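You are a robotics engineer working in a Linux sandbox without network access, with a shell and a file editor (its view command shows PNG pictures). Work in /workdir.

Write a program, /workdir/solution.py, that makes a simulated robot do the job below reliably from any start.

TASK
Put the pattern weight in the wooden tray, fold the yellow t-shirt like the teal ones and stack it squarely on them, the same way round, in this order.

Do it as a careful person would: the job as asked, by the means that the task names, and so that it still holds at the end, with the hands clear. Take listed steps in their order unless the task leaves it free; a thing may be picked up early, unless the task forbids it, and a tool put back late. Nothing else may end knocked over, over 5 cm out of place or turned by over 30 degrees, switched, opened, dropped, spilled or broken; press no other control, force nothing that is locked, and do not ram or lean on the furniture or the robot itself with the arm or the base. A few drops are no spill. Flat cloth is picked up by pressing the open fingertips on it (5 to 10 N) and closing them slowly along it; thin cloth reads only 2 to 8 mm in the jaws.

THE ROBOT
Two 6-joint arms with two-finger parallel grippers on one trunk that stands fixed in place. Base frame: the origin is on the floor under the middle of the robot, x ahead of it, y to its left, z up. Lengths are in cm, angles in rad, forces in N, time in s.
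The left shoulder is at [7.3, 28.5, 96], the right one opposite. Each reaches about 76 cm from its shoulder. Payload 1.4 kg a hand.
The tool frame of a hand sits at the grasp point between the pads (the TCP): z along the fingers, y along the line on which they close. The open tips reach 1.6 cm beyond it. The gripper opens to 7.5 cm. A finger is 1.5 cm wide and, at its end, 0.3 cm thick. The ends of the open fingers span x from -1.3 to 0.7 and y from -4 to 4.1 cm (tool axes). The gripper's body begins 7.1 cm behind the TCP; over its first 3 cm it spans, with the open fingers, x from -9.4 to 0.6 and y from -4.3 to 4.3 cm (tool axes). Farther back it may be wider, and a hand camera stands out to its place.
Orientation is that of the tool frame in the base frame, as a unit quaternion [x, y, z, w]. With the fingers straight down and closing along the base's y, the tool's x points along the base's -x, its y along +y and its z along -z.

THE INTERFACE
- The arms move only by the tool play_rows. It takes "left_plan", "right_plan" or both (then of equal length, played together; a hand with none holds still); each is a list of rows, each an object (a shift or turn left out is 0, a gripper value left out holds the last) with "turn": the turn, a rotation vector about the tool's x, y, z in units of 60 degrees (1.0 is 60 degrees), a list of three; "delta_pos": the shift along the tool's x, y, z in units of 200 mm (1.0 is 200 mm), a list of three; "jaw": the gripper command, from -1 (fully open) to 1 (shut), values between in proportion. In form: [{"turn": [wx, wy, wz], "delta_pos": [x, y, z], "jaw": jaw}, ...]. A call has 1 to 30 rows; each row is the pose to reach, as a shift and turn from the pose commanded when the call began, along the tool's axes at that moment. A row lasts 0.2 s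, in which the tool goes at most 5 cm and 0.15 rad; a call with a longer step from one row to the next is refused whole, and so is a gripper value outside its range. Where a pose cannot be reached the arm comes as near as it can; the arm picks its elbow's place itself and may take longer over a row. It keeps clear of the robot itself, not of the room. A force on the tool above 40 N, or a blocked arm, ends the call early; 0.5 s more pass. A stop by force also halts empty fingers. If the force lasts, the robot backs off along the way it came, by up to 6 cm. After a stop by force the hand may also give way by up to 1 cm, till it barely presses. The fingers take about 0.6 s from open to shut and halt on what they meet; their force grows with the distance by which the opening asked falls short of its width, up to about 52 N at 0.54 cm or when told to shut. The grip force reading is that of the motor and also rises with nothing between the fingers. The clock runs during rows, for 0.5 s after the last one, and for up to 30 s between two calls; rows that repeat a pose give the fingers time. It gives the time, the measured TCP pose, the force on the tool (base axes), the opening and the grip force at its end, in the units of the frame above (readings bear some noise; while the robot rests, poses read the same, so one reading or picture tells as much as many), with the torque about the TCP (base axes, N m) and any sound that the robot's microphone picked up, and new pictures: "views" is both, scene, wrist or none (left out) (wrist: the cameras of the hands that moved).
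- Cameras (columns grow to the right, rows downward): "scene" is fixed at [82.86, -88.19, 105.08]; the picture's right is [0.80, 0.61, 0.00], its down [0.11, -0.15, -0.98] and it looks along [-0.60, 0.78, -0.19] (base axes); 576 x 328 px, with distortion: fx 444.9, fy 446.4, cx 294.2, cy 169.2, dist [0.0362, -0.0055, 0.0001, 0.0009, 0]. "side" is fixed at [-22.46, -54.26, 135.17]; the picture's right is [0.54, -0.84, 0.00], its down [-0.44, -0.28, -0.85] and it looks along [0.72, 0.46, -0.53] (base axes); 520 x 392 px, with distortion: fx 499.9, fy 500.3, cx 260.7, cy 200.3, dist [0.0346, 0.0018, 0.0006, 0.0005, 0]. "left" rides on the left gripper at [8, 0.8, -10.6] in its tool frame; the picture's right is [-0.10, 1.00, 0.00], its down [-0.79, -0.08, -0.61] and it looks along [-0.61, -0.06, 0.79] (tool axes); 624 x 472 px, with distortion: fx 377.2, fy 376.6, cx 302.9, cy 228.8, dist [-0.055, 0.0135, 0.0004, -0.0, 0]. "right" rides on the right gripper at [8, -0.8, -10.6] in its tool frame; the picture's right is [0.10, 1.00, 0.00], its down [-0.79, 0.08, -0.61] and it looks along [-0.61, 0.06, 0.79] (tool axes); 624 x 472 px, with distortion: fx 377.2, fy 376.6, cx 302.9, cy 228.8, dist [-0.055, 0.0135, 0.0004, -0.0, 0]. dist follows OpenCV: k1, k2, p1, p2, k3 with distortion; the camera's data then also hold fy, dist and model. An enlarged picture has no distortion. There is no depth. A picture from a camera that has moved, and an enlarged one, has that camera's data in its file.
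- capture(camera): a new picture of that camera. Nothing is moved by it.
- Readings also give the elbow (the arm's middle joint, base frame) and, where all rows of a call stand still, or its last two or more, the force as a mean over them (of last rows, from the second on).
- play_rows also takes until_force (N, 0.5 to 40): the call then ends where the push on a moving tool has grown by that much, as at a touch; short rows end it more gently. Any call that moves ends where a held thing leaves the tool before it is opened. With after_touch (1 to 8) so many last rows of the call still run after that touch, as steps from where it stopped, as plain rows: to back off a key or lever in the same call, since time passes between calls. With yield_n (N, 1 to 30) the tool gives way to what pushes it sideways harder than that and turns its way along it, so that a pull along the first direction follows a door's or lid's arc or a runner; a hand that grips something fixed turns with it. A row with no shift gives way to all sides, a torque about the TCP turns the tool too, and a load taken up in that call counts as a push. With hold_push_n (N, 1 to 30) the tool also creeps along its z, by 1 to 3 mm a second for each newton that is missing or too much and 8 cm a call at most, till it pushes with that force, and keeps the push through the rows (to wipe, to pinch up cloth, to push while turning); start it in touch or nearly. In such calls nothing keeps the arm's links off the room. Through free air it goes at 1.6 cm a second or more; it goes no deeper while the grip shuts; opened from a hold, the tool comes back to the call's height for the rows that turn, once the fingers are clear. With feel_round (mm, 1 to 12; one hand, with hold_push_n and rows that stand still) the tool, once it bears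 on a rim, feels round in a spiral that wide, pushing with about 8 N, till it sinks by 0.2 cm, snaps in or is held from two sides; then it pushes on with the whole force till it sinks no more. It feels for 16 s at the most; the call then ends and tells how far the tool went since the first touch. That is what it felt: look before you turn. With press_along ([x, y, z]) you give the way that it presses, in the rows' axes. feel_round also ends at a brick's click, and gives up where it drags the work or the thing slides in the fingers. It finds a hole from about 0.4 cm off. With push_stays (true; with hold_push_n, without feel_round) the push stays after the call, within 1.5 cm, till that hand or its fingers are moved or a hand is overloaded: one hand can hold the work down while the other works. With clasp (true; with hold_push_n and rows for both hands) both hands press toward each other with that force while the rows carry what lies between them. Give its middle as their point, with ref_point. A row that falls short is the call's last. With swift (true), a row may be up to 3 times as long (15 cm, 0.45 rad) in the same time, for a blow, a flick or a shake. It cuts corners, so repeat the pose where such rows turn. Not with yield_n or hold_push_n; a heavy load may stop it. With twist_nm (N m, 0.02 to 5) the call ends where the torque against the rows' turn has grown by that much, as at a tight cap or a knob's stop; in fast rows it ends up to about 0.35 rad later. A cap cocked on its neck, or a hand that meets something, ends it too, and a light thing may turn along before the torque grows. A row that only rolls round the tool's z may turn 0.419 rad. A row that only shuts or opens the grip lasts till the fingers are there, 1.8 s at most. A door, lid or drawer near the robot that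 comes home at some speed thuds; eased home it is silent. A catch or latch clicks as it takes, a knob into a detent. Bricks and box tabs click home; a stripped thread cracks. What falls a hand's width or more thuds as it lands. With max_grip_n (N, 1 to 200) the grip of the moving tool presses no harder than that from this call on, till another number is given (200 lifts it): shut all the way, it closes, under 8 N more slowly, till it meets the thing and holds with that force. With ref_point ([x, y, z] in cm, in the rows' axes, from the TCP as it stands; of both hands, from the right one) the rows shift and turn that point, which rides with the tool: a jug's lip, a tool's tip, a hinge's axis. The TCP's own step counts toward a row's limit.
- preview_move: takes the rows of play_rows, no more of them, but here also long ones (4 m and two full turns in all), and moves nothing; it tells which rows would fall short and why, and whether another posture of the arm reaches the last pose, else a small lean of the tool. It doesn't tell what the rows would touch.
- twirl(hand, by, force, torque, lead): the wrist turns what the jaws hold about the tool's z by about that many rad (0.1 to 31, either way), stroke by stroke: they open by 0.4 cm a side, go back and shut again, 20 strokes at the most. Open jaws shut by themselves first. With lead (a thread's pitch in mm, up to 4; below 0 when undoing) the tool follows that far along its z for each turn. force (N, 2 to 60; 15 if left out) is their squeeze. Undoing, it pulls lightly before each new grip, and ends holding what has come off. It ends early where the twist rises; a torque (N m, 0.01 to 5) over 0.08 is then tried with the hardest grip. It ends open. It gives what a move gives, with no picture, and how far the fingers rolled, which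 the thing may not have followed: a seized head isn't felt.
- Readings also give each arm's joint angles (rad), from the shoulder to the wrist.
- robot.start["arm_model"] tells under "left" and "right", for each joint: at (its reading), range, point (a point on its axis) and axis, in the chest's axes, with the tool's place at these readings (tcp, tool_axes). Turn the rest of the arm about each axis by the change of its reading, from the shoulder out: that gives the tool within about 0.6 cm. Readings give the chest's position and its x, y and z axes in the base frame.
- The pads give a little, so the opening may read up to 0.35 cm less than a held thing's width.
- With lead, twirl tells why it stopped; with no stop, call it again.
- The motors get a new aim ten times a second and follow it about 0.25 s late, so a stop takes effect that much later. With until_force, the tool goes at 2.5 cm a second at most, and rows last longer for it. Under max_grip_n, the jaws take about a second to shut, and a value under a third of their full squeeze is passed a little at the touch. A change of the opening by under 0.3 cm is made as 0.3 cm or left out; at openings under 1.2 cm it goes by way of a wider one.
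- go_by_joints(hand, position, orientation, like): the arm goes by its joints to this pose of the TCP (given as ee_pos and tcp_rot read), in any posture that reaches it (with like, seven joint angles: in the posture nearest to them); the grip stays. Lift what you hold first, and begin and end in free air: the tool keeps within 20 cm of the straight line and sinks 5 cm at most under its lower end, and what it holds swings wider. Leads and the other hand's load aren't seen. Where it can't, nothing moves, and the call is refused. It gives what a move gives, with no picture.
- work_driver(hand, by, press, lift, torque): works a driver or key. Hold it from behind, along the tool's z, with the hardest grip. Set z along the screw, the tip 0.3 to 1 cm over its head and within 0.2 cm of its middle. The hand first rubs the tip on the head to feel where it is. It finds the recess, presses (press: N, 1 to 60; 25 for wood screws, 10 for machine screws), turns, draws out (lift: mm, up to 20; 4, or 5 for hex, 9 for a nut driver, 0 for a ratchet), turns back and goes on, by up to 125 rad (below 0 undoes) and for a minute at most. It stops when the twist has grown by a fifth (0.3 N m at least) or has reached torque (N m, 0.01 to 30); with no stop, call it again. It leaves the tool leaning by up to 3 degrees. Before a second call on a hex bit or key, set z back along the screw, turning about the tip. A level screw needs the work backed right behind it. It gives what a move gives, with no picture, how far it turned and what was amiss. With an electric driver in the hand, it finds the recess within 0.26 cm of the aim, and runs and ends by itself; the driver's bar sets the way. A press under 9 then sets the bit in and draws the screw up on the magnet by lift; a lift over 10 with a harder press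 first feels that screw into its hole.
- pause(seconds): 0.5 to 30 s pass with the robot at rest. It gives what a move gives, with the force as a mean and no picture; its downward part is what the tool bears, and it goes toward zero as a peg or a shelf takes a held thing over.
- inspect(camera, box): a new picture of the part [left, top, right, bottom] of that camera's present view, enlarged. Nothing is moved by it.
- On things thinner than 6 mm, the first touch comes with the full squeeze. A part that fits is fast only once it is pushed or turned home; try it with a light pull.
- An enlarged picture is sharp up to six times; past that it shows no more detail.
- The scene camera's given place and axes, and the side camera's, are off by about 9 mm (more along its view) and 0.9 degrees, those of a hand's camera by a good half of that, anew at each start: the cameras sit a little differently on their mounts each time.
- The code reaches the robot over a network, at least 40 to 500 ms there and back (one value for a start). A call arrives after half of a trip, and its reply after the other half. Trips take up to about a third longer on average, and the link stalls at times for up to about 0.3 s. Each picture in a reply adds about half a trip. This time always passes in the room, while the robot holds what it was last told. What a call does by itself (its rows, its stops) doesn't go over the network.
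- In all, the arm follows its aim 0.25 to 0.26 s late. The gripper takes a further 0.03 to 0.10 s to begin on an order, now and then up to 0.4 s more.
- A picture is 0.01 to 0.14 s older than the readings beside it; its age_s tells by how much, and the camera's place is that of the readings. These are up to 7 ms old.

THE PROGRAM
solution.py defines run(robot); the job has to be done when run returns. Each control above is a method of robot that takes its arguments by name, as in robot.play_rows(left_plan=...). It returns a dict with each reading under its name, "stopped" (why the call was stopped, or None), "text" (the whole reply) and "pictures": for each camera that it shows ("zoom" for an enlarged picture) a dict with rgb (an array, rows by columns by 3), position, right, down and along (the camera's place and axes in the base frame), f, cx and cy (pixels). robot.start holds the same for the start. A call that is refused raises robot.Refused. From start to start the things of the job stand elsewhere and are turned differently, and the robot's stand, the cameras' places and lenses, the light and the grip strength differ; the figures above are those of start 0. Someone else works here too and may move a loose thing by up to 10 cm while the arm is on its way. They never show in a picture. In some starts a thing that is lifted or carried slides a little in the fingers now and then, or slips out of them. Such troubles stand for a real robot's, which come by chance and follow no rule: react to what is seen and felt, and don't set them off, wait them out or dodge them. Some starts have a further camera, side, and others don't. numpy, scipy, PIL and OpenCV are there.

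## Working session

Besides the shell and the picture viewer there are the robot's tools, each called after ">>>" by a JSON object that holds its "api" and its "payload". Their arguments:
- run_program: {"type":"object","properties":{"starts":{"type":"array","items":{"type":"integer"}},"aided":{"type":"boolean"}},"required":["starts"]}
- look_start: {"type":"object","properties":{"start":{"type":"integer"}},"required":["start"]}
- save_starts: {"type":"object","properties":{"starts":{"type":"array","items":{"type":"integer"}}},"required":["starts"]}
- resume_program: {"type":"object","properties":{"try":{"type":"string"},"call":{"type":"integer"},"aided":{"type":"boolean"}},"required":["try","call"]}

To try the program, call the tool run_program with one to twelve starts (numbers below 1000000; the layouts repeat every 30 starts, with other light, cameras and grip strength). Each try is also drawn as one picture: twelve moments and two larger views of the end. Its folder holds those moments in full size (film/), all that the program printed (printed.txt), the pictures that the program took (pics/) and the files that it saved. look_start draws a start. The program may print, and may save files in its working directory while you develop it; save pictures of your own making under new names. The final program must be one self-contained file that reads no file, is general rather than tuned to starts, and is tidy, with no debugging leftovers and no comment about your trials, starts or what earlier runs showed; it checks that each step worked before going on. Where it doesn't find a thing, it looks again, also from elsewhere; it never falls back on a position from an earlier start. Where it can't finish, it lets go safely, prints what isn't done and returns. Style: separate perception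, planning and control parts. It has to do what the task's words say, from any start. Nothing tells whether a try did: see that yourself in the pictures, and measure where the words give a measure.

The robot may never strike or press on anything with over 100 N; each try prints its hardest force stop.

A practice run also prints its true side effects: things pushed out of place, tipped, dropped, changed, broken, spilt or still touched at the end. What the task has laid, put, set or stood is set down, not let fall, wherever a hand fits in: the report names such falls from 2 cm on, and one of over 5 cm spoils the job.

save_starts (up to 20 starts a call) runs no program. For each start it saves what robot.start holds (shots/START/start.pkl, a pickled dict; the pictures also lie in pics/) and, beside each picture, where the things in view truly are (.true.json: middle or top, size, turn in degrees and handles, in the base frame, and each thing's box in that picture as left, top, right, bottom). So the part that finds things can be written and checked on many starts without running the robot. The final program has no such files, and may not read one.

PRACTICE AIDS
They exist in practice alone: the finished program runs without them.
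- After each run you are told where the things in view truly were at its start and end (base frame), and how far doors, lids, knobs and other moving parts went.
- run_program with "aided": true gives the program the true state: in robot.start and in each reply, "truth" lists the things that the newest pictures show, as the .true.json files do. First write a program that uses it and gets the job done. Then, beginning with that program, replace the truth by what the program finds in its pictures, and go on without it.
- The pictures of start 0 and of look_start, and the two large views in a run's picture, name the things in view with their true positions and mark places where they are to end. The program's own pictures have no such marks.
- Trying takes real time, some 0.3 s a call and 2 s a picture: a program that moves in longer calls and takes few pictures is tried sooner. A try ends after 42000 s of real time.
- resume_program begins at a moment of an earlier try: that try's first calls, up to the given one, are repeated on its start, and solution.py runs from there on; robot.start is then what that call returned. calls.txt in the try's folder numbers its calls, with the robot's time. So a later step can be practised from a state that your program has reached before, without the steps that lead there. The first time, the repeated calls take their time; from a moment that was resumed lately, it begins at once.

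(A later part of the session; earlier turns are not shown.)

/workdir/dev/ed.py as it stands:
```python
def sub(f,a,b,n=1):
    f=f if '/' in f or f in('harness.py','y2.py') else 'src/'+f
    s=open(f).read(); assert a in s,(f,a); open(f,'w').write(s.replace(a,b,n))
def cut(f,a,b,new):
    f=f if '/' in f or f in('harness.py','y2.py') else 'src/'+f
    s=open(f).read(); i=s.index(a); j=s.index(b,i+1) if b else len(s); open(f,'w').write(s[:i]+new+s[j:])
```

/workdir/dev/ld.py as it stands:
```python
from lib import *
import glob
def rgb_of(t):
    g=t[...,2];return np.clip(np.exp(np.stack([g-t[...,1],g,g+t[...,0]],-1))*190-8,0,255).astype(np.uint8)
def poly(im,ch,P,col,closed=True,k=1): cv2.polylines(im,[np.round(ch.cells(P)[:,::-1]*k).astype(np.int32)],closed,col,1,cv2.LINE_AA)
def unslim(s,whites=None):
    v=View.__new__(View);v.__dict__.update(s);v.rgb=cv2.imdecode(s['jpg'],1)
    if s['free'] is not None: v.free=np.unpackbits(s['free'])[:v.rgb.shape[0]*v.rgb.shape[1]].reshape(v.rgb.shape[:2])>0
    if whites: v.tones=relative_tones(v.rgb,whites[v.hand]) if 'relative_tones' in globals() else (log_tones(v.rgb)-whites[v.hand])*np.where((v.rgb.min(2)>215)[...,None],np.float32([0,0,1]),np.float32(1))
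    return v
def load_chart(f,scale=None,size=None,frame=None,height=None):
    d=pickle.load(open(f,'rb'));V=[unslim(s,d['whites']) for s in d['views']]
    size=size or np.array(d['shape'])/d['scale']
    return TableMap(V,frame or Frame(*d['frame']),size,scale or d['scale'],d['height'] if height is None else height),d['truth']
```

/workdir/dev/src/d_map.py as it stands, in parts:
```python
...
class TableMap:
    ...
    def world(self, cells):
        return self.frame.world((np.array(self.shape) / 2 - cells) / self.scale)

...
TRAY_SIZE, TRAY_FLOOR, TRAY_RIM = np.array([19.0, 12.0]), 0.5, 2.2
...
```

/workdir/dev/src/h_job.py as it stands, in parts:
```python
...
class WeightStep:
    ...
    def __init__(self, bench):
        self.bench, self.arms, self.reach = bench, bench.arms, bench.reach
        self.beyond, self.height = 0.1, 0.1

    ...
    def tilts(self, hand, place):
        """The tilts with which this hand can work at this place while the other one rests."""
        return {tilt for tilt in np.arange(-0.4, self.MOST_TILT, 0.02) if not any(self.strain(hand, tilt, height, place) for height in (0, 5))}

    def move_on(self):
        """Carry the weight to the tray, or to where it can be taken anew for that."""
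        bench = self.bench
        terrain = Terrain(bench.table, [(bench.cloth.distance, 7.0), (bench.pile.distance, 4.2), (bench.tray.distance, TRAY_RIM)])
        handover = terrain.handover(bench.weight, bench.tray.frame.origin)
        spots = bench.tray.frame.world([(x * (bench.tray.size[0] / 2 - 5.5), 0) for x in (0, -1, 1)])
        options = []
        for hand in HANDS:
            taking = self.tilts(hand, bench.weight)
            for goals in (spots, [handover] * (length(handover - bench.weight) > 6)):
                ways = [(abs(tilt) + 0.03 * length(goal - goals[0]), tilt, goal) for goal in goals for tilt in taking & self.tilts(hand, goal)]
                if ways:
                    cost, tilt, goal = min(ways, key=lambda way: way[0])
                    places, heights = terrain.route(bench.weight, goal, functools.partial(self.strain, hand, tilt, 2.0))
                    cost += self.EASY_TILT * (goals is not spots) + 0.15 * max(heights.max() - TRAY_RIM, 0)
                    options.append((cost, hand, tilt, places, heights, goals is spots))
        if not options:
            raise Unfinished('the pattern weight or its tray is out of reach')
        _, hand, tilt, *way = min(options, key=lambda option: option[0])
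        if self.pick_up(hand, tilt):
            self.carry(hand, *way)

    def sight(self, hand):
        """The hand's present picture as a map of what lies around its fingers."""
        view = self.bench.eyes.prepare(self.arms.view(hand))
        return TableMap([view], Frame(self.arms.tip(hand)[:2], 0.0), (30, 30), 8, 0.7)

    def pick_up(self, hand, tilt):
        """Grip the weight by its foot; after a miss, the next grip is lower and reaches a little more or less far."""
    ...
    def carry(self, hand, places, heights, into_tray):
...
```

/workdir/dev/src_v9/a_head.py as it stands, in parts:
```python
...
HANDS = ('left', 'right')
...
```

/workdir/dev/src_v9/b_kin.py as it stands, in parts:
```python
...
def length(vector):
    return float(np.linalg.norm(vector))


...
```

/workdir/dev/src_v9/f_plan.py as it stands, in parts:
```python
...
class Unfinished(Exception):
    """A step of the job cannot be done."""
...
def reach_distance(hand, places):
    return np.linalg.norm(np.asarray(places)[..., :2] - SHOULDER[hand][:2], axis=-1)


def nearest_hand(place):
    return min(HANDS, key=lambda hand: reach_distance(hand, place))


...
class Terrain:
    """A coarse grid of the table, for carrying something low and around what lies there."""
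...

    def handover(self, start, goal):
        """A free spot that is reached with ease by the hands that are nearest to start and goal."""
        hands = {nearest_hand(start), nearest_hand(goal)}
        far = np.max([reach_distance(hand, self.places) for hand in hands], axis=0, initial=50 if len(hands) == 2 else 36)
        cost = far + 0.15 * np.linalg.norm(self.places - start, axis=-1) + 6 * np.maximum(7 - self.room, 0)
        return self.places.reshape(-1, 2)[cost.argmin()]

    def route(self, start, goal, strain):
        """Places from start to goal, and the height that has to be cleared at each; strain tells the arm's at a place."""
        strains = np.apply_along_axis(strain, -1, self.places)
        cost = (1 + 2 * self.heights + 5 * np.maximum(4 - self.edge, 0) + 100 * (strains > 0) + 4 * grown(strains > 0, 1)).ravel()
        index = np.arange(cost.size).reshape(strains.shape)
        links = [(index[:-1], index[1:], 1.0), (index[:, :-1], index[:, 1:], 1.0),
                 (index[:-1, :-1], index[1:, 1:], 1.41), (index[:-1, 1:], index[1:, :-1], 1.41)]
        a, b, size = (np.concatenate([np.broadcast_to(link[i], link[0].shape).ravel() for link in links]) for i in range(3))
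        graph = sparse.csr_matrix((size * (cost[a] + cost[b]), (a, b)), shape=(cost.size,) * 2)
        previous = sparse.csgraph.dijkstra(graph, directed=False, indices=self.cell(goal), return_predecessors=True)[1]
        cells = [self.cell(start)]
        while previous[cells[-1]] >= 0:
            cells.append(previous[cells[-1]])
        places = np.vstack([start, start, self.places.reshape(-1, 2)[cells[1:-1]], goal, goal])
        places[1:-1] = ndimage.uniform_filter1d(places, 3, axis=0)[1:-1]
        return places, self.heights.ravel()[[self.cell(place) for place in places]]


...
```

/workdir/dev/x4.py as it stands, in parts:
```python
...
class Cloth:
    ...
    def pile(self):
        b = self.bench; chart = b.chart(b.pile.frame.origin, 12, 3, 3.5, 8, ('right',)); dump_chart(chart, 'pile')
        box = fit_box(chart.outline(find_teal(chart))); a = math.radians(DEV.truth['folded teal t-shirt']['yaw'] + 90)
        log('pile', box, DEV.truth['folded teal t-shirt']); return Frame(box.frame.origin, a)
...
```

```bash
cd /workdir/dev; python3 t40.py 045 | cut -c1-220; cat st.py; python3 mh.py 045 300 6 161:11,25 167:20 168:14 173:10 182:15 183:24 185:13,31 188:13; cp ../tmp/m.png ../tmp/m1.png; python3 mh.py 044 300 6 115:12,25 134:11 149:11 156:17 34:16 50:12 54:14 57:22 61:13 83:32; python3 -c "
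import cv2,numpy as np
cv2.imwrite('../tmp/m.png',np.vstack([cv2.imread('../tmp/m1.png'),cv2.imread('../tmp/m.png')]))"
```

```text
045_start161 ch11 top 3.9 open 0.28 neck [9.  2.5] z2.0 x -9.0 9.9 y -9.8 9.5 | size [18.  19.2] j1.2 cr 0.30 n0.056 [0.7 2.5]
045_start161 ch25 top 3.8 open 0.28 neck [6.6 0.1] z1.4 x -8.7 10.3 y -8.7 9.3 | size [19.1 17.7] j1.3 cr 0.51 n0.062 [-2.   0.5]
045_start161 ch26 top 3.8 open 0.29 neck [6.6 0.2] z1.4 x -8.7 10.2 y -8.6 9.1 | size [19.  17.9] j1.0 cr 0.37 n0.052 [-1.8  0.2]
045_start167 ch20 top 4.3 open 0.28 neck [9.3 0.6] z0.8 x -7.8 10.3 y -8.4 8.3 | size [18.  18.7] j1.5 cr 0.17 n0.069 [-0.3  1. ]
045_start167 ch21 top 4.3 open 0.28 neck [9.4 0.6] z0.8 x -7.9 10.4 y -8.4 8.3 | size [18.1 18.7] j1.6 cr 0.14 n0.065 [-0.1  1. ]
045_start168 ch14 top 4.3 open 0.27 neck [9.1 2.4] z0.5 x -9.0 8.9 y -8.3 9.4 | size [18.5 17.8] j1.3 cr 0.06 n0.073 [1.7 2.5]
045_start173 ch10 top 4.3 open 0.26 neck [ 8.2 -0.6] z1.2 x -8.9 8.3 y -8.5 9.4 | size [18. 17.] j1.2 cr 0.02 n0.043 [ 0.9 -1. ]
045_start173 ch11 top 4.3 open 0.26 neck [ 8.1 -0.8] z1.1 x -8.9 8.1 y -8.6 9.2 | size [18.  17.5] j2.0 cr 0.05 n0.050 [ 1.2 -0.2]
045_start182 ch15 top 4.8 open 0.29 neck [8.  0.1] z1.4 x -8.4 9.6 y -9.2 10.2 | size [18.8 17.8] j1.0 cr 0.21 n0.049 [-1.1  1. ]
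045_start182 ch16 top 4.8 open 0.29 neck [7.9 0.1] z1.4 x -8.6 9.7 y -9.3 10.2 | size [18.9 17.5] j0.9 cr 0.19 n0.038 [-1.1  1. ]
045_start183 ch24 top 3.7 open 0.28 neck [ 9.  -0.7] z1.0 x -9.3 9.6 y -9.6 9.4 | size [18.1 17.5] j1.4 cr 0.13 n0.051 [1.  0.2]
045_start183 ch25 top 3.7 open 0.28 neck [ 9.  -0.4] z0.9 x -9.3 9.5 y -9.4 9.5 | size [18.1 17.4] j1.5 cr 0.09 n0.055 [ 0.9 -0. ]
045_start185 ch13 top 3.6 open 0.3 neck [10.5 -2. ] z-1.1 x -9.4 11.6 y -9.6 9.3 | size [19.4 17.8] j0.8 cr 0.20 n0.012 [ 2.2 -1.5]
045_start185 ch31 top 3.7 open 0.27 neck [ 8.9 -0.8] z0.4 x -9.8 8.8 y -8.9 9.1 | size [19. 17.] j1.0 cr 0.42 n0.054 [ 1.2 -1. ]
045_start185 ch32 top 3.7 open 0.27 neck [ 8.9 -0.7] z0.4 x -9.8 8.5 y -8.8 9.1 | size [19.  16.8] j1.1 cr 0.39 n0.044 [ 1.2 -1.3]
045_start188 ch13 top 4.1 open 0.31 neck [7.7 4.8] z1.3 x -9.0 9.9 y -10.7 8.5 | size [18.5 20. ] j1.6 cr 0.12 n-0.002 [ 1.7 -2.3]
# colour sheet of stack looks: python3 st.py RUN w cols [all]
from ld import *
T=[];w,cols=int(sys.argv[2]),int(sys.argv[3])
for d in sorted(glob.glob(f'../runs/{sys.argv[1]}_start*'),key=lambda d:int(d.split('start')[1])):
    F=sorted(glob.glob(d+'/ch*flaw.pkl'))
    for f in (F if len(sys.argv)>4 else F[-1:]):
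        ch,_=load_chart(f);call=pickle.load(open(f,'rb'))['call'];a=0
        for l in open(d+'/log.txt'):
            if l.startswith('PILE'): a=math.radians(float(l.split(']')[1].split()[0]))
            if l.startswith('CHART') and f.split('/')[-1][:-4] in l: break
        hi=TableMap(ch.views,Frame(ch.frame.origin,a),(29,29),w/29,ch.height);k=int(np.argmax([(x[w//6:-w//6,w//6:-w//6]>0).mean()+x.mean()/10/max(y.mean() for y in hi.weights) for x in hi.weights]))
        im=np.ascontiguousarray(rgb_of(hi.layers[k])[::-1,::-1]);g=im.mean(2);im=np.clip(im+1.2*(g-cv2.GaussianBlur(g,(0,0),8))[...,None],0,255).astype(np.uint8)
        cv2.putText(im,d.split('start')[1]+':'+f.split('/')[-1][2:4],(2,12),0,0.45,(0,0,255),1,cv2.LINE_AA);T.append(cv2.resize(im,(w,w)))
T+=[T[0]*0]*(-len(T)%cols);cv2.imwrite('../tmp/m.png',np.vstack([np.hstack(T[i:i+cols]) for i in range(0,len(T),cols)]))
```

View /workdir/tmp/m.png

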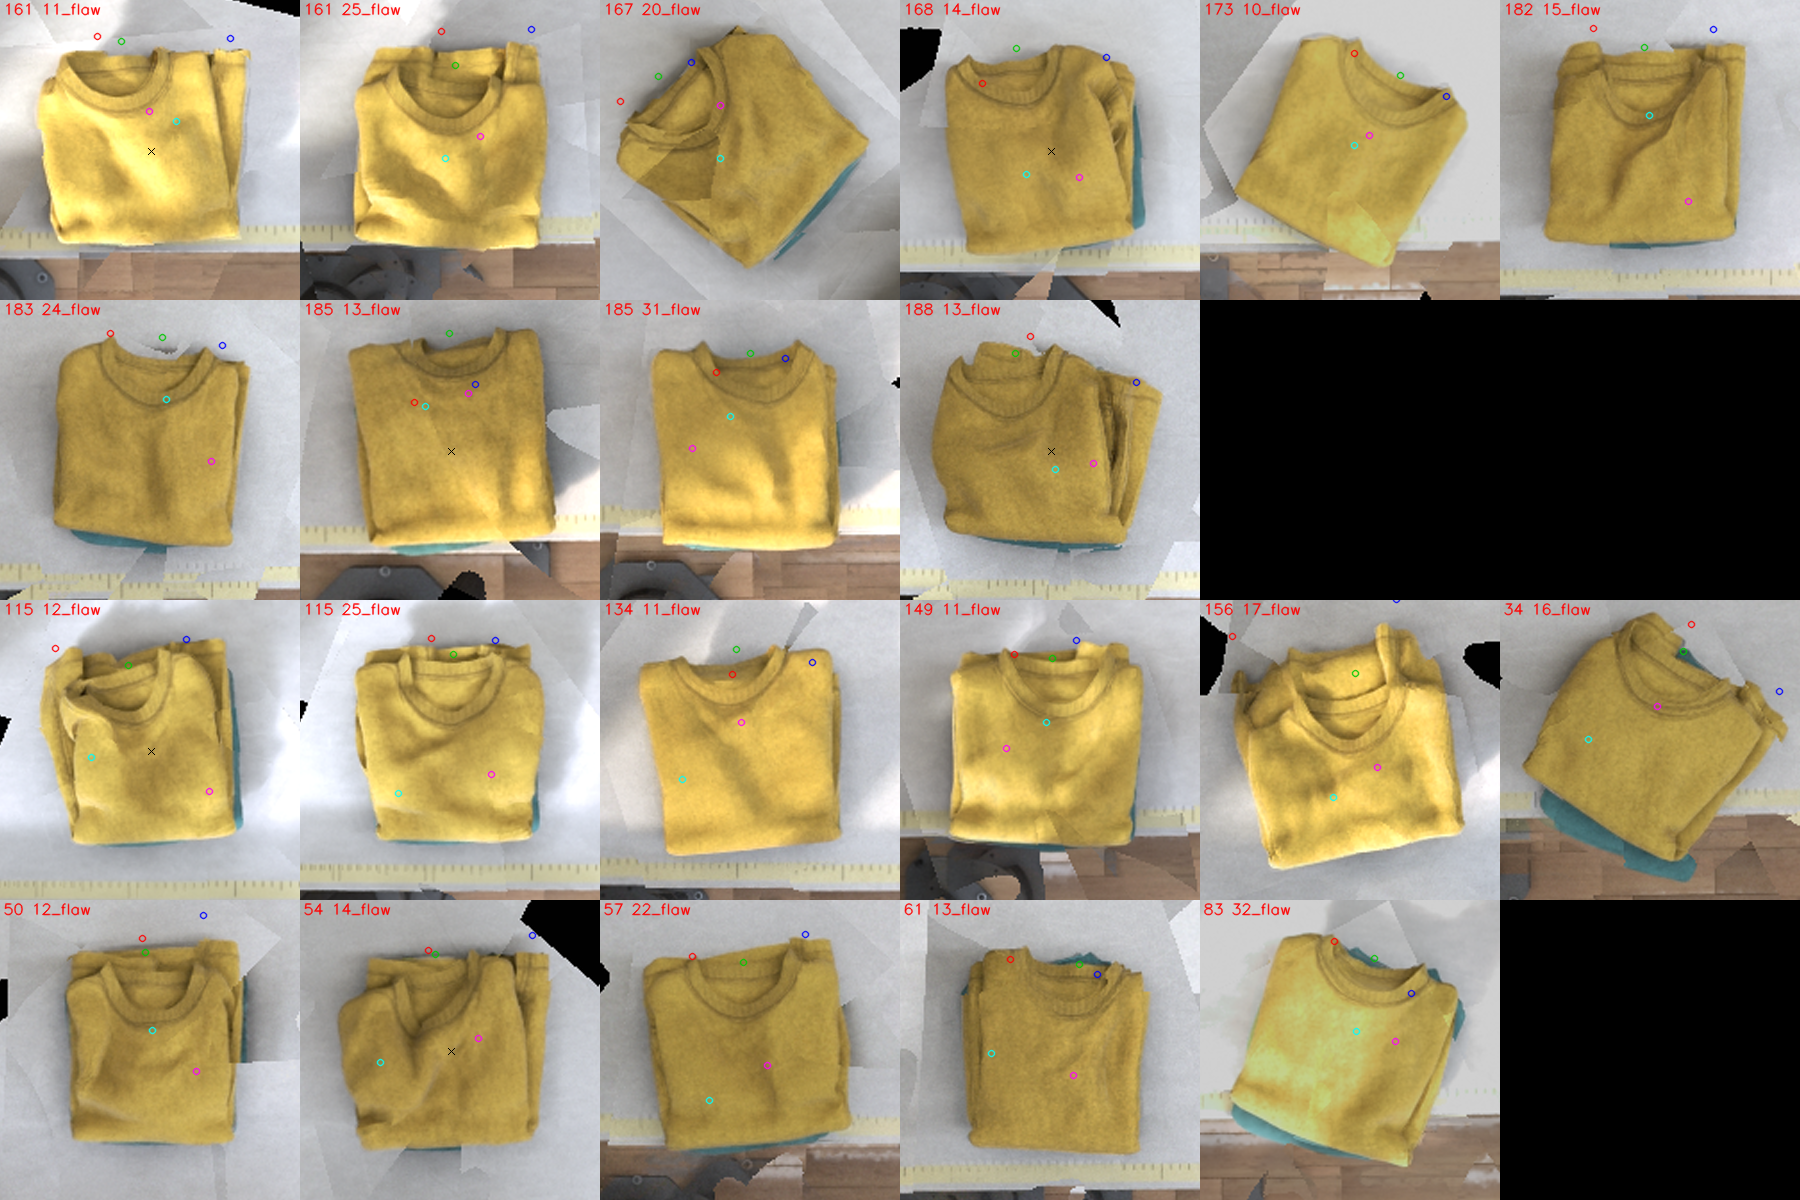

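```bash
cd /workdir/dev; python3 mh.py 045 200 10 160:1,2,3,4,5,6,7,8,9,10,11,$(seq -s, 18 40) 168:$(seq -s, 16 32) 184:$(seq -s, 11 21),$(seq -s, 26 37) 2>&1 | tail -2; ls ../runs/045_start160/ch*png | tail -2; ls ../runs/045_start168/ch*png | tail -2
```

```text
      ~~~~~~~~~~~~~~~~~~~~~~~~~~~~~~~~~~^^^
IndexError: list index out of range
../runs/045_start160/ch38_run.png
../runs/045_start160/ch39_run.png
../runs/045_start168/ch31_run.png
../runs/045_start168/ch32_hand_.png
```

```bash
cd /workdir/dev; python3 mh.py 045 200 10 160:1,2,3,4,5,6,7,8,9,10,11,$(seq -s, 18 39) 168:$(seq -s, 16 32) 184:$(seq -s, 11 21),$(seq -s, 26 37) 2>&1 | tail -2
```

```text
(no output)
```

View /workdir/tmp/m.png

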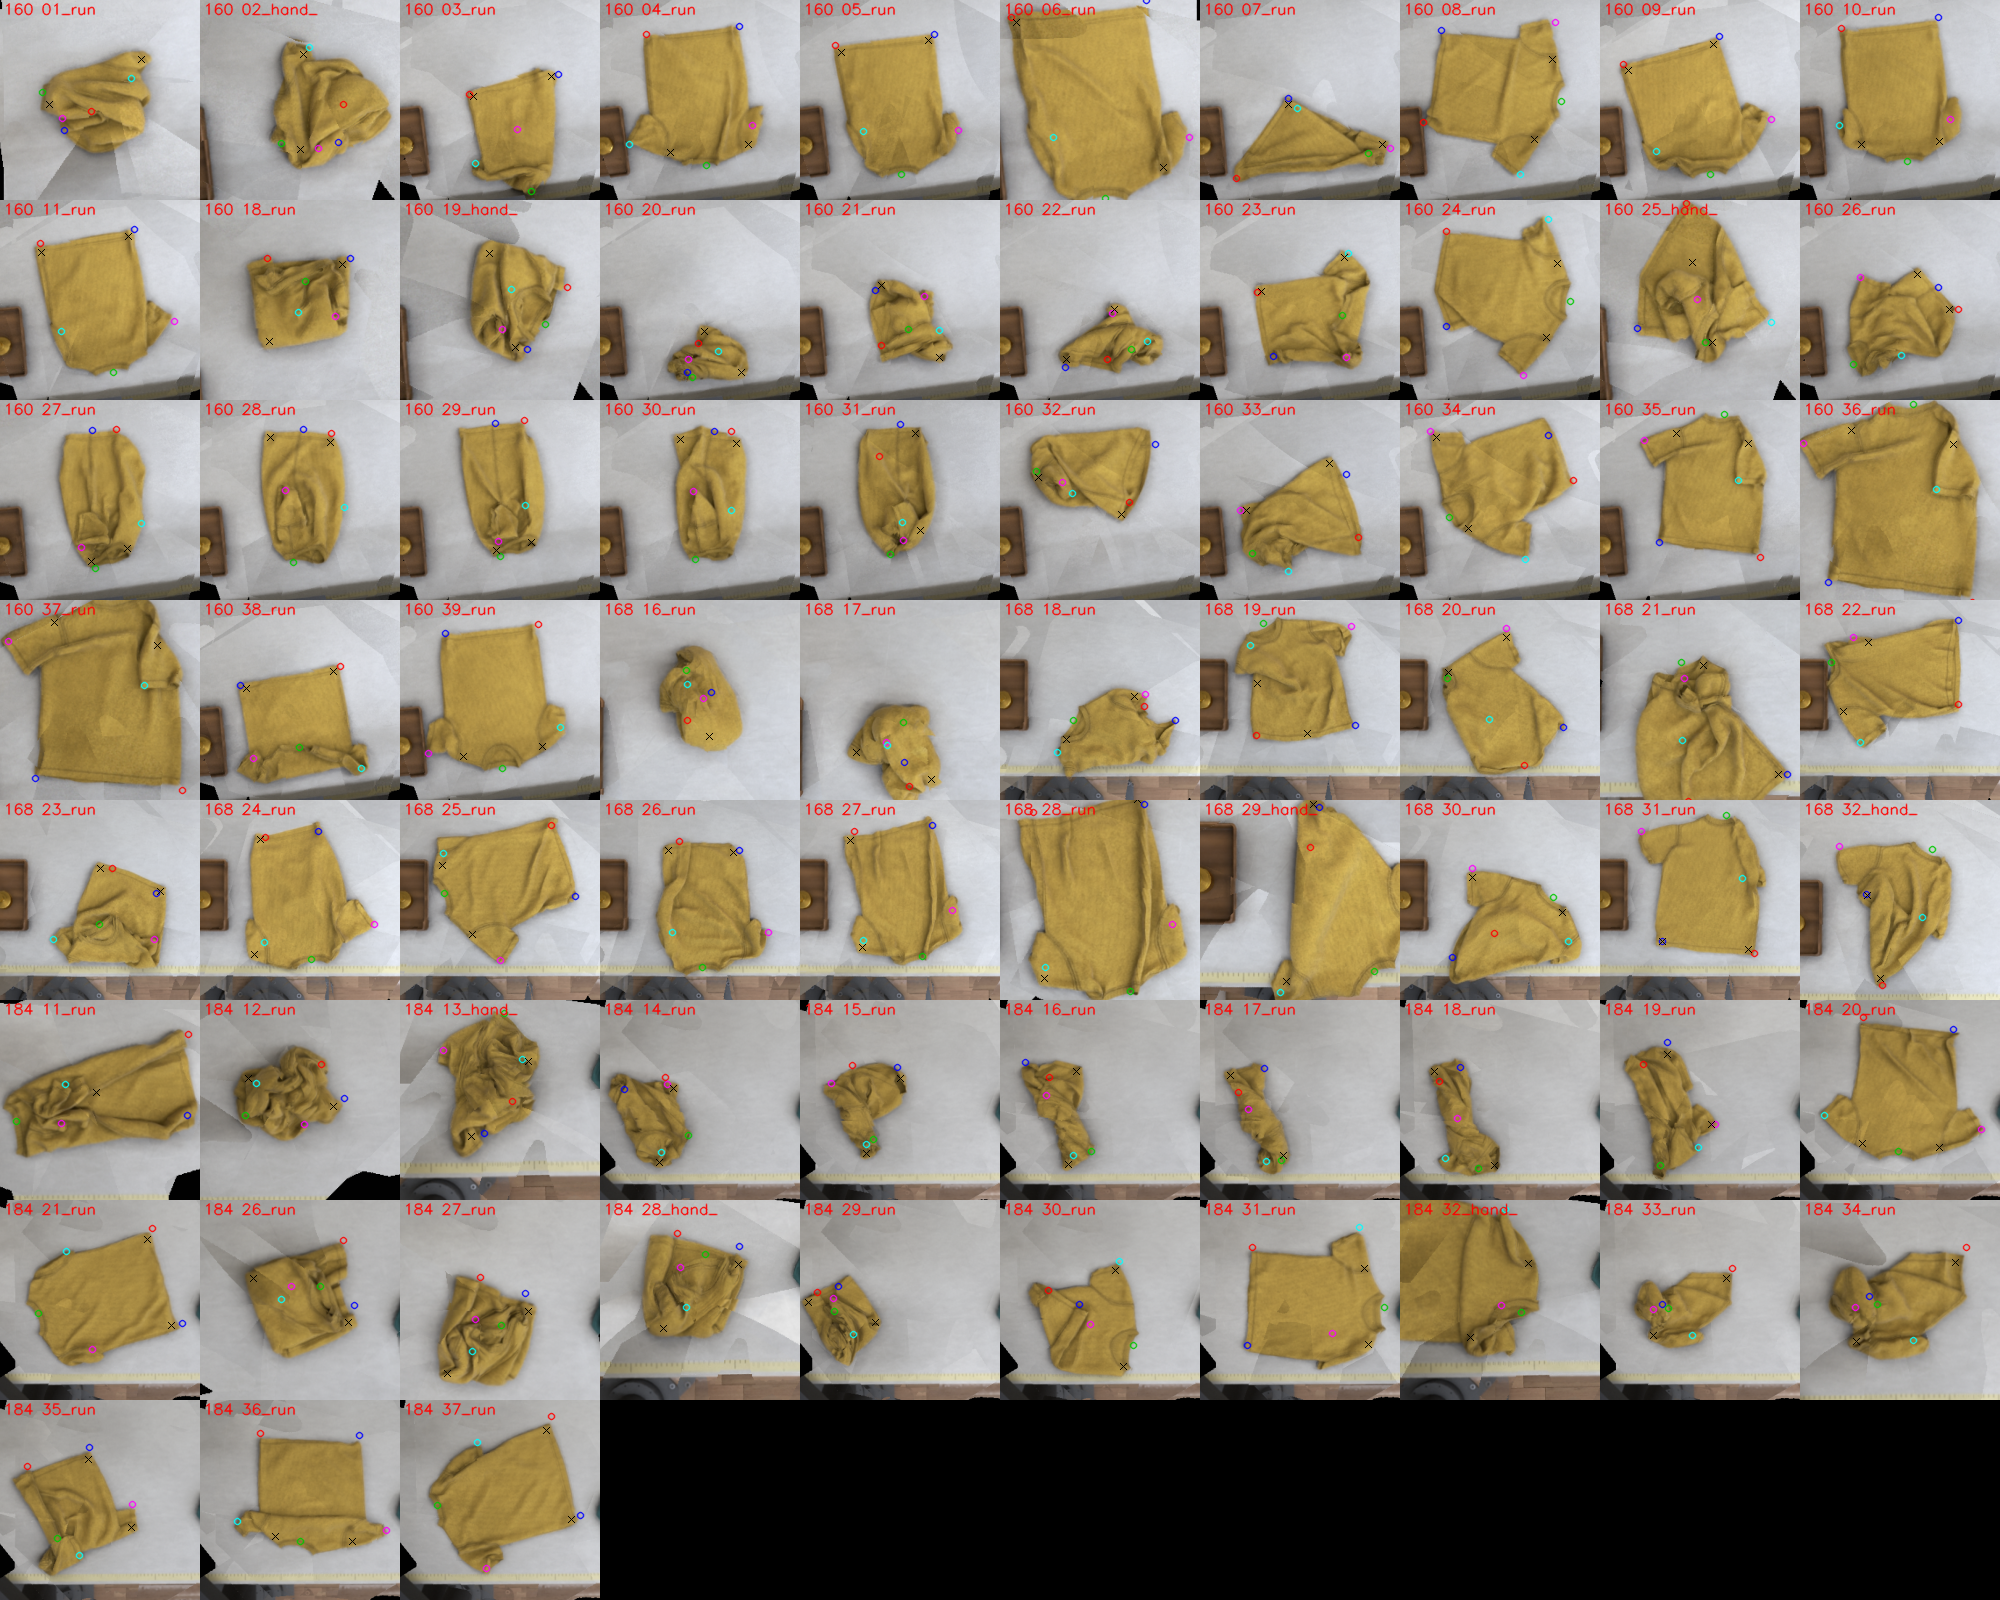

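```bash
cd /workdir/dev; sed -n 1,165p src/f_plan.py; grep -n "def body_gap" -B3 -A14 src/b_kin.py; grep -h "out of reach, appr" ../runs/045_start{187,168,167,184}/log.txt | sed 's/.*approached as far as the arm can//' | cut -c1-260 | head -12
```

```text
# ======================================================================================
# Planning: tool poses, paths and viewpoints
# ======================================================================================

class Unfinished(Exception):
    """A step of the job cannot be done."""


class Blocked(Exception):
    """A move cannot be made, or the robot ended it early."""


def mirrored(hand, degrees):
    """Joint angles from a posture given for both arms alike, with the azimuth counted inward."""
    side = SIDE[hand]
    return np.radians(degrees) * (-side, 1, 1, 1, side, side)


REST = {'left': mirrored('left', (0, -25, 118, 70, 0, 0)), 'right': mirrored('right', (-28, -25, 118, 70, 0, 0))}
SURVEY = (((20, 20, 90, 65, 0, 0), (-20, 20, 90, 65, 0, 0)),
          ((60, 20, 100, 80, 60, 35), (-40, 20, 70, 80, 0, 105)),
          ((70, 0, 85, 80, 40, 105), (-30, 0, 95, 80, 45, 80)),
          ((35, 35, 70, 75, -10, -50), (-40, 0, 85, 80, -20, -105)),
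          ((35, 20, 60, 80, -40, -105), (-35, 0, 100, 80, -50, -70)),
          ((10, 10, 65, 80, -55, -105), (-20, 0, 70, 80, -60, -105)),
          ((-10, 0, 100, 80, -20, -105), (20, 20, 60, 80, -40, -105)),
          ((-5, 10, 100, 60, -30, -70), (20, 35, 70, 75, -10, -50)),
          ((15, 45, 55, 55, 15, 20), (50, 20, 100, 80, 55, 45)),
          ((5, 0, 100, 80, 0, 0), (65, 0, 85, 80, 50, 105)),
          ((28, 0, 100, 80, 40, 70), (15, 45, 55, 55, 15, 20)))


@dataclass
class Pose:
    """Where the fingertips are and how the tool is turned.

    The fingers point by tilt toward the direction yaw; they close across it, and level unless there is a lean.
    """
    tip: np.ndarray
    yaw: float
    tilt: float = 0.0
    lean: float = 0.0

    def axes(self):
        return rot_z(self.yaw) @ rot_y(-self.tilt) @ TOOL_DOWN @ rot_x(self.lean)

    def angles(self):
        return np.array([self.yaw, self.tilt, self.lean])

    def slant(self):
        """The angle between the fingers and straight down."""
        return math.acos(math.cos(self.tilt) * math.cos(self.lean))

    def moved(self, shift):
        return Pose(self.tip + shift, *self.angles())

    def toward(self, other, share):
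        return Pose(self.tip + share * (other.tip - self.tip), *(self.angles() + share * (other.angles() - self.angles())))


def shifted(poses, shift):
    return {hand: pose.moved(shift) for hand, pose in poses.items()}


def outward(hand, place):
    return bearing(place[:2] - SHOULDER[hand][:2])


def reach_distance(hand, places):
    return np.linalg.norm(np.asarray(places)[..., :2] - SHOULDER[hand][:2], axis=-1)


def nearest_hand(place):
    return min(HANDS, key=lambda hand: reach_distance(hand, place))


def closing_yaw(hand, place, closing):
    """The more comfortable of the two yaws at which the fingers close along this direction."""
    return outward(hand, place) + wrap(closing + math.pi / 2 - outward(hand, place), math.pi)


class Reach:
    """Finds joint angles and tool orientations for the calibrated arms; an arm that is not named rests."""
    JOINT_MARGIN, BODY_GAP, ARM_GAP, RESTING_GAP, TABLE_GAP = 0.07, 0.5, 3.0, 5.5, 0.3
    TOLERANCE, RAISED_BEND = 0.03, 0.25
    LOOSE, LEVEL = np.array([1.0, 1.0, 1.5]), np.array([1.0, 1.0, 5.0])

    def __init__(self, models):
        self.models, self.obstacles = models, []
        self.resting = {hand: arm_balls(hand, REST[hand]) for hand in HANDS}

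    def joints(self, hand, pose):
        axes = pose.axes()
        return self.models[hand].joints(pose.tip - TIP_Z * axes[:, 2], axes)

    def pose(self, hand, q):
        place, axes = self.models[hand].tool(q, 0)
        yaw, tilt, lean = Rotation.from_matrix(axes @ TOOL_DOWN).as_euler('ZYX')
        return Pose(place + TIP_Z * axes[:, 2], outward(hand, place) + wrap(yaw - outward(hand, place)), -tilt, -lean)

    def strains(self, poses):
        """By how much these poses overstep each limit, in rad or what is like it; 0 where they don't."""
        balls, found = dict(self.resting), []
        for hand, pose in poses.items():
            q = self.joints(hand, pose)
            balls[hand] = arm_balls(hand, q + self.models[hand].offset)
            bend = self.RAISED_BEND * min(max(pose.tip[2] - TABLE_Z - 14, 0) / 8, 1)
            below = min([lowest_point(balls[hand], 13)] + [box_gap(balls[hand], *obstacle) for obstacle in self.obstacles])
            found += [self.JOINT_MARGIN - joint_margins(q) + (0, 0, bend, 0, 0, 0),
                      [(self.BODY_GAP - body_gap(arm_balls(hand, q))) / 15, (self.TABLE_GAP - below) / 15]]
        least = self.ARM_GAP if len(poses) == 2 else self.RESTING_GAP
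        found.append((least - ball_gaps(balls['left'], balls['right']).min(1)) / 15)
        return np.maximum(np.concatenate(found), 0)

    def gap(self, poses):
        return arm_gap({**REST, **{hand: self.joints(hand, pose) for hand, pose in poses.items()}})

    def reaches(self, poses):
        return self.strains(poses).max() < self.TOLERANCE

    def settle(self, wanted, stiffness=LOOSE, start=None):
        """Poses at the wanted places, turned as little from the wanted orientations as the arms need, or None."""
        if not self.strains(wanted).any():
            return wanted
        aim, weights = np.concatenate([pose.angles() for pose in wanted.values()]), np.tile(stiffness, len(wanted))

        def poses_at(angles):
            return {hand: Pose(wanted[hand].tip, *own) for hand, own in zip(wanted, angles.reshape(-1, 3))}

        def misfits(angles):
            return np.concatenate([weights * (angles - aim), 25 * self.strains(poses_at(angles))])

        easy = {hand: Pose(pose.tip, outward(hand, pose.tip), 0.6) for hand, pose in wanted.items()}
        for first in (start or wanted, easy):
            angles = np.concatenate([first[hand].angles() for hand in wanted])
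            poses = poses_at(optimize.least_squares(misfits, angles, xtol=2e-3, ftol=2e-3, max_nfev=25).x)
            if self.reaches(poses):
                return poses
        return None

    def track(self, rows, stiffness, start):
        """Settled poses for a list of wanted ones, each sought from the one before."""
        track = [start]
        for wanted in rows:
            poses = self.settle(wanted, stiffness, track[-1])
            if poses is None:
                raise Blocked(f'{[np.round(pose.tip).tolist() for pose in wanted.values()]} is out of reach')
            track.append(poses)
        return track[1:]


def rows_through(stations, speed):
    """Evenly paced poses per hand, one for each row, along stations of which the first is the present one."""
    keys = np.array([[[*station[hand].tip, *station[hand].angles()] for hand in stations[0]] for station in stations])
    legs = np.linalg.norm(np.diff(keys, axis=0) * (1, 1, 1, 15, 10, 10), axis=2).max(1)
    run = np.concatenate([[0], np.cumsum(legs + 1e-6)])
    steps = math.ceil(run[-1] / speed / 0.2) + 1
    pace = np.cumsum(np.minimum(np.minimum(np.arange(steps), np.arange(steps)[::-1]) + 0.7, 2.0))
    values = interpolate.interp1d(run / run[-1], keys, axis=0)(pace / pace[-1])
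    return [{hand: Pose(own[:3], *own[3:]) for hand, own in zip(stations[0], row)} for row in values]


def joint_path(starts, goals, clearance):
160-    return float(ball_gaps(*(arm_balls(hand, joints[hand]) for hand in HANDS)).min())
161-
162-
163:def body_gap(balls):
164-    """The free distance between an arm, from its forearm's end on, and the robot's mounting plate and pedestals."""
165-    centres, radii = balls[9:], BALL_RADII[9:]
166-    plate = np.max([centres[:, 0] - PLATE_FRONT, np.abs(centres[:, 1]) - PLATE_END, centres[:, 2] - PLATE_TOP], axis=0) - radii
167-    plate[-1] = max(plate[-1], min(centres[-1, 2] - 87.0, max(centres[-1, 0] - 15.0, abs(centres[-1, 1]) - 41.0)))
168-    beside = np.hypot(centres[:, 0] - SHOULDER['left'][0], np.abs(centres[:, 1]) - SHOULDER['left'][1])
169-    pedestals = np.maximum(beside - 6.5, centres[:, 2] - 103.0) - radii
170-    return float(min(plate.min(), pedestals.min()))
171-
172-
173-def lowest_point(balls, first=0):
174-    """The height above the table of the lowest ball from this one on."""
175-    return float((balls[first:, 2] - BALL_RADII[first:]).min()) - TABLE_Z
176-
177-
: row 1 (row 1: the arm would meet the robot's body; short by 0.3 cm and 0.0 rad)
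: row 2 (row 2: the arm would meet the robot's body; short by 1.3 cm and 0.017 rad)
: row 10 (row 10: the arm can't take that pose from this posture; short by 1.3 cm and 0.017 rad)
: row 1 (row 1: the arm can't take that pose from this posture; short by 3.4 cm and 0.087 rad)
: row 1 (row 1: the arm can't take that pose from this posture; short by 0.0 cm and 0.052 rad)
: row 1 (row 1: the arm can't take that pose from this posture; short by 0.0 cm and 0.052 rad)
: row 1 (row 1: the arm can't take that pose from this posture; short by 0.0 cm and 0.07 rad)
: row 1 (row 1: the arm can't take that pose from this posture; short by 0.0 cm and 0.052 rad)
: row 1 (row 1: the arm is stretched; short by 2.6 cm and 0.017 rad)
: row 1 (row 1: the arm can't take that pose from this posture; short by 0.0 cm and 0.052 rad)
: row 1 (row 1: the arm can't take that pose from this posture; short by 0.0 cm and 0.052 rad)
```

```bash
cd /workdir/dev; cat > /tmp/e4.py <<'EOF'
from ed import *
cut('f_plan.py','    def handover(','    def route(','''    def handovers(self, start, goal):
        """Free spots, the first ones being nearest to the hands that serve start and goal, though not close to the trunk."""
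        hands = {nearest_hand(start), nearest_hand(goal)}
        far = np.max([reach_distance(hand, self.places) for hand in hands], axis=0, initial=50 if len(hands) == 2 else 36)
        cramped = np.maximum(7 - self.room, 0) + np.maximum(31 - self.places[..., 0], 0)
        cost = far + 0.15 * np.linalg.norm(self.places - start, axis=-1) + 6 * cramped
        return self.places.reshape(-1, 2)[cost.ravel().argsort()[:40]]

''')
cut('h_job.py','    def move_on(','    def sight(','''    def move_on(self):
        """Carry the weight to the tray, or to where it can be taken anew for that."""
        bench, middle = self.bench, self.bench.tray.frame.origin
        terrain = Terrain(bench.table, [(bench.cloth.distance, 7.0), (bench.pile.distance, 4.2), (bench.tray.distance, TRAY_RIM)])
        spots = bench.tray.frame.world([(x * (bench.tray.size[0] / 2 - 5.5), 0) for x in (0, -1, 1)])
        last, at_tray = nearest_hand(middle), self.tilts(nearest_hand(middle), middle)
        handovers = (place for place in terrain.handovers(bench.weight, middle)
                     if length(place - bench.weight) > 4 and len(self.tilts(last, place) & at_tray) >= min(len(at_tray), 5))
        handover, options = list(itertools.islice(handovers, 1)), []
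        for hand in HANDS:
            taking = self.tilts(hand, bench.weight)
            for goals in (spots, handover):
                ways = [(abs(tilt) + 0.03 * length(goal - goals[0]), tilt, goal) for goal in goals for tilt in taking & self.tilts(hand, goal)]
                if ways:
                    cost, tilt, goal = min(ways, key=lambda way: way[0])
                    places, heights = terrain.route(bench.weight, goal, functools.partial(self.strain, hand, tilt, 2.0))
                    cost += self.EASY_TILT * (goals is handover) + 0.15 * max(heights.max() - TRAY_RIM, 0)
                    cost += sum(0.4 for who, place in self.tried if who == hand and length(place - bench.weight) < 3)
                    options.append((cost, hand, tilt, places, heights, goals is spots))
        if not options:
            raise Unfinished('the pattern weight or its tray is out of reach')
        _, hand, tilt, *way = min(options, key=lambda option: option[0])
        self.tried.append((hand, bench.weight))
        if self.pick_up(hand, tilt):
            self.carry(hand, *way)

''')
sub('h_job.py',"self.beyond, self.height = 0.1, 0.1","self.beyond, self.height, self.tried = 0.1, 0.1, []")
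EOF
PYTHONPATH=. python3 /tmp/e4.py; cat ld.py | head -40; cat lays.py | head -30; ls ../shots | tr '\n' ' '
```

```text
from lib import *
import glob
def rgb_of(t):
    g=t[...,2];return np.clip(np.exp(np.stack([g-t[...,1],g,g+t[...,0]],-1))*190-8,0,255).astype(np.uint8)
def poly(im,ch,P,col,closed=True,k=1): cv2.polylines(im,[np.round(ch.cells(P)[:,::-1]*k).astype(np.int32)],closed,col,1,cv2.LINE_AA)
def unslim(s,whites=None):
    v=View.__new__(View);v.__dict__.update(s);v.rgb=cv2.imdecode(s['jpg'],1)
    if s['free'] is not None: v.free=np.unpackbits(s['free'])[:v.rgb.shape[0]*v.rgb.shape[1]].reshape(v.rgb.shape[:2])>0
    if whites: v.tones=relative_tones(v.rgb,whites[v.hand]) if 'relative_tones' in globals() else (log_tones(v.rgb)-whites[v.hand])*np.where((v.rgb.min(2)>215)[...,None],np.float32([0,0,1]),np.float32(1))
    return v
def load_chart(f,scale=None,size=None,frame=None,height=None):
    d=pickle.load(open(f,'rb'));V=[unslim(s,d['whites']) for s in d['views']]
    size=size or np.array(d['shape'])/d['scale']
    return TableMap(V,frame or Frame(*d['frame']),size,scale or d['scale'],d['height'] if height is None else height),d['truth']
from ld import *
def layouts():
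    if os.path.exists('st/layouts.pkl'): return pickle.load(open('st/layouts.pkl','rb'))
    out={}
    for k in range(30):
        T={}
        for f in glob.glob(f'../shots/{k}/**/*.true.json',recursive=True):
            J=json.load(open(f));J=J if isinstance(J,list) else J.get('things',J)
            for t in J:
                if 'centre' in t: T[t['name']+('0' if 'teal' in t['name'] and t['centre'][2]<76 else '')]=t
        out[k]=T
    pickle.dump(out,open('st/layouts.pkl','wb'));return out
def scene(k):
    T=layouts()[k];tr=T['wooden tray'];a=wrap(math.radians(tr['yaw']+90),math.pi);c=np.array(tr['centre'][:2])
    p=T.get('folded teal t-shirt') or T['folded teal t-shirt0']
    return Frame(heading(a)*(c@heading(a)-22),a),Box(Frame(c,a),TRAY_SIZE),Box(Frame(np.array(p['centre'][:2]),wrap(math.radians(p['yaw']+90))),np.array([18.4,16.8]))
if __name__=='__main__':
    for k in range(30):
        try: t,tr,p=scene(k)
        except KeyError as e: print(k,'missing',e);continue
        s=choose_site(t,[tr,p]);print(k,'e%.0f'%length(t.origin),round(math.degrees(t.angle)),'tray',tr.frame.origin,'pile',p.frame.origin,round(math.degrees(p.frame.angle)),'site',s.origin,round(math.degrees(s.angle)),'far %.1f'%max(reach_distance(h,s.world((37.4,12*SIDE[h]))) for h in HANDS))
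0 1 10 100 101 102 103 104 105 106 107 108 109 11 110 111 112 113 114 115 116 117 118 119 12 120 121 122 123 124 125 126 127 128 129 13 130 131 132 133 134 135 136 137 138 139 14 140 141 142 143 144 145 146 147 148 149 15 150 151 152 153 154 155 156 157 158 16 17 18 19 2 20 21 22 23 24 25 26 27 28 29 3 4 5 6 7 8 83 9 
```

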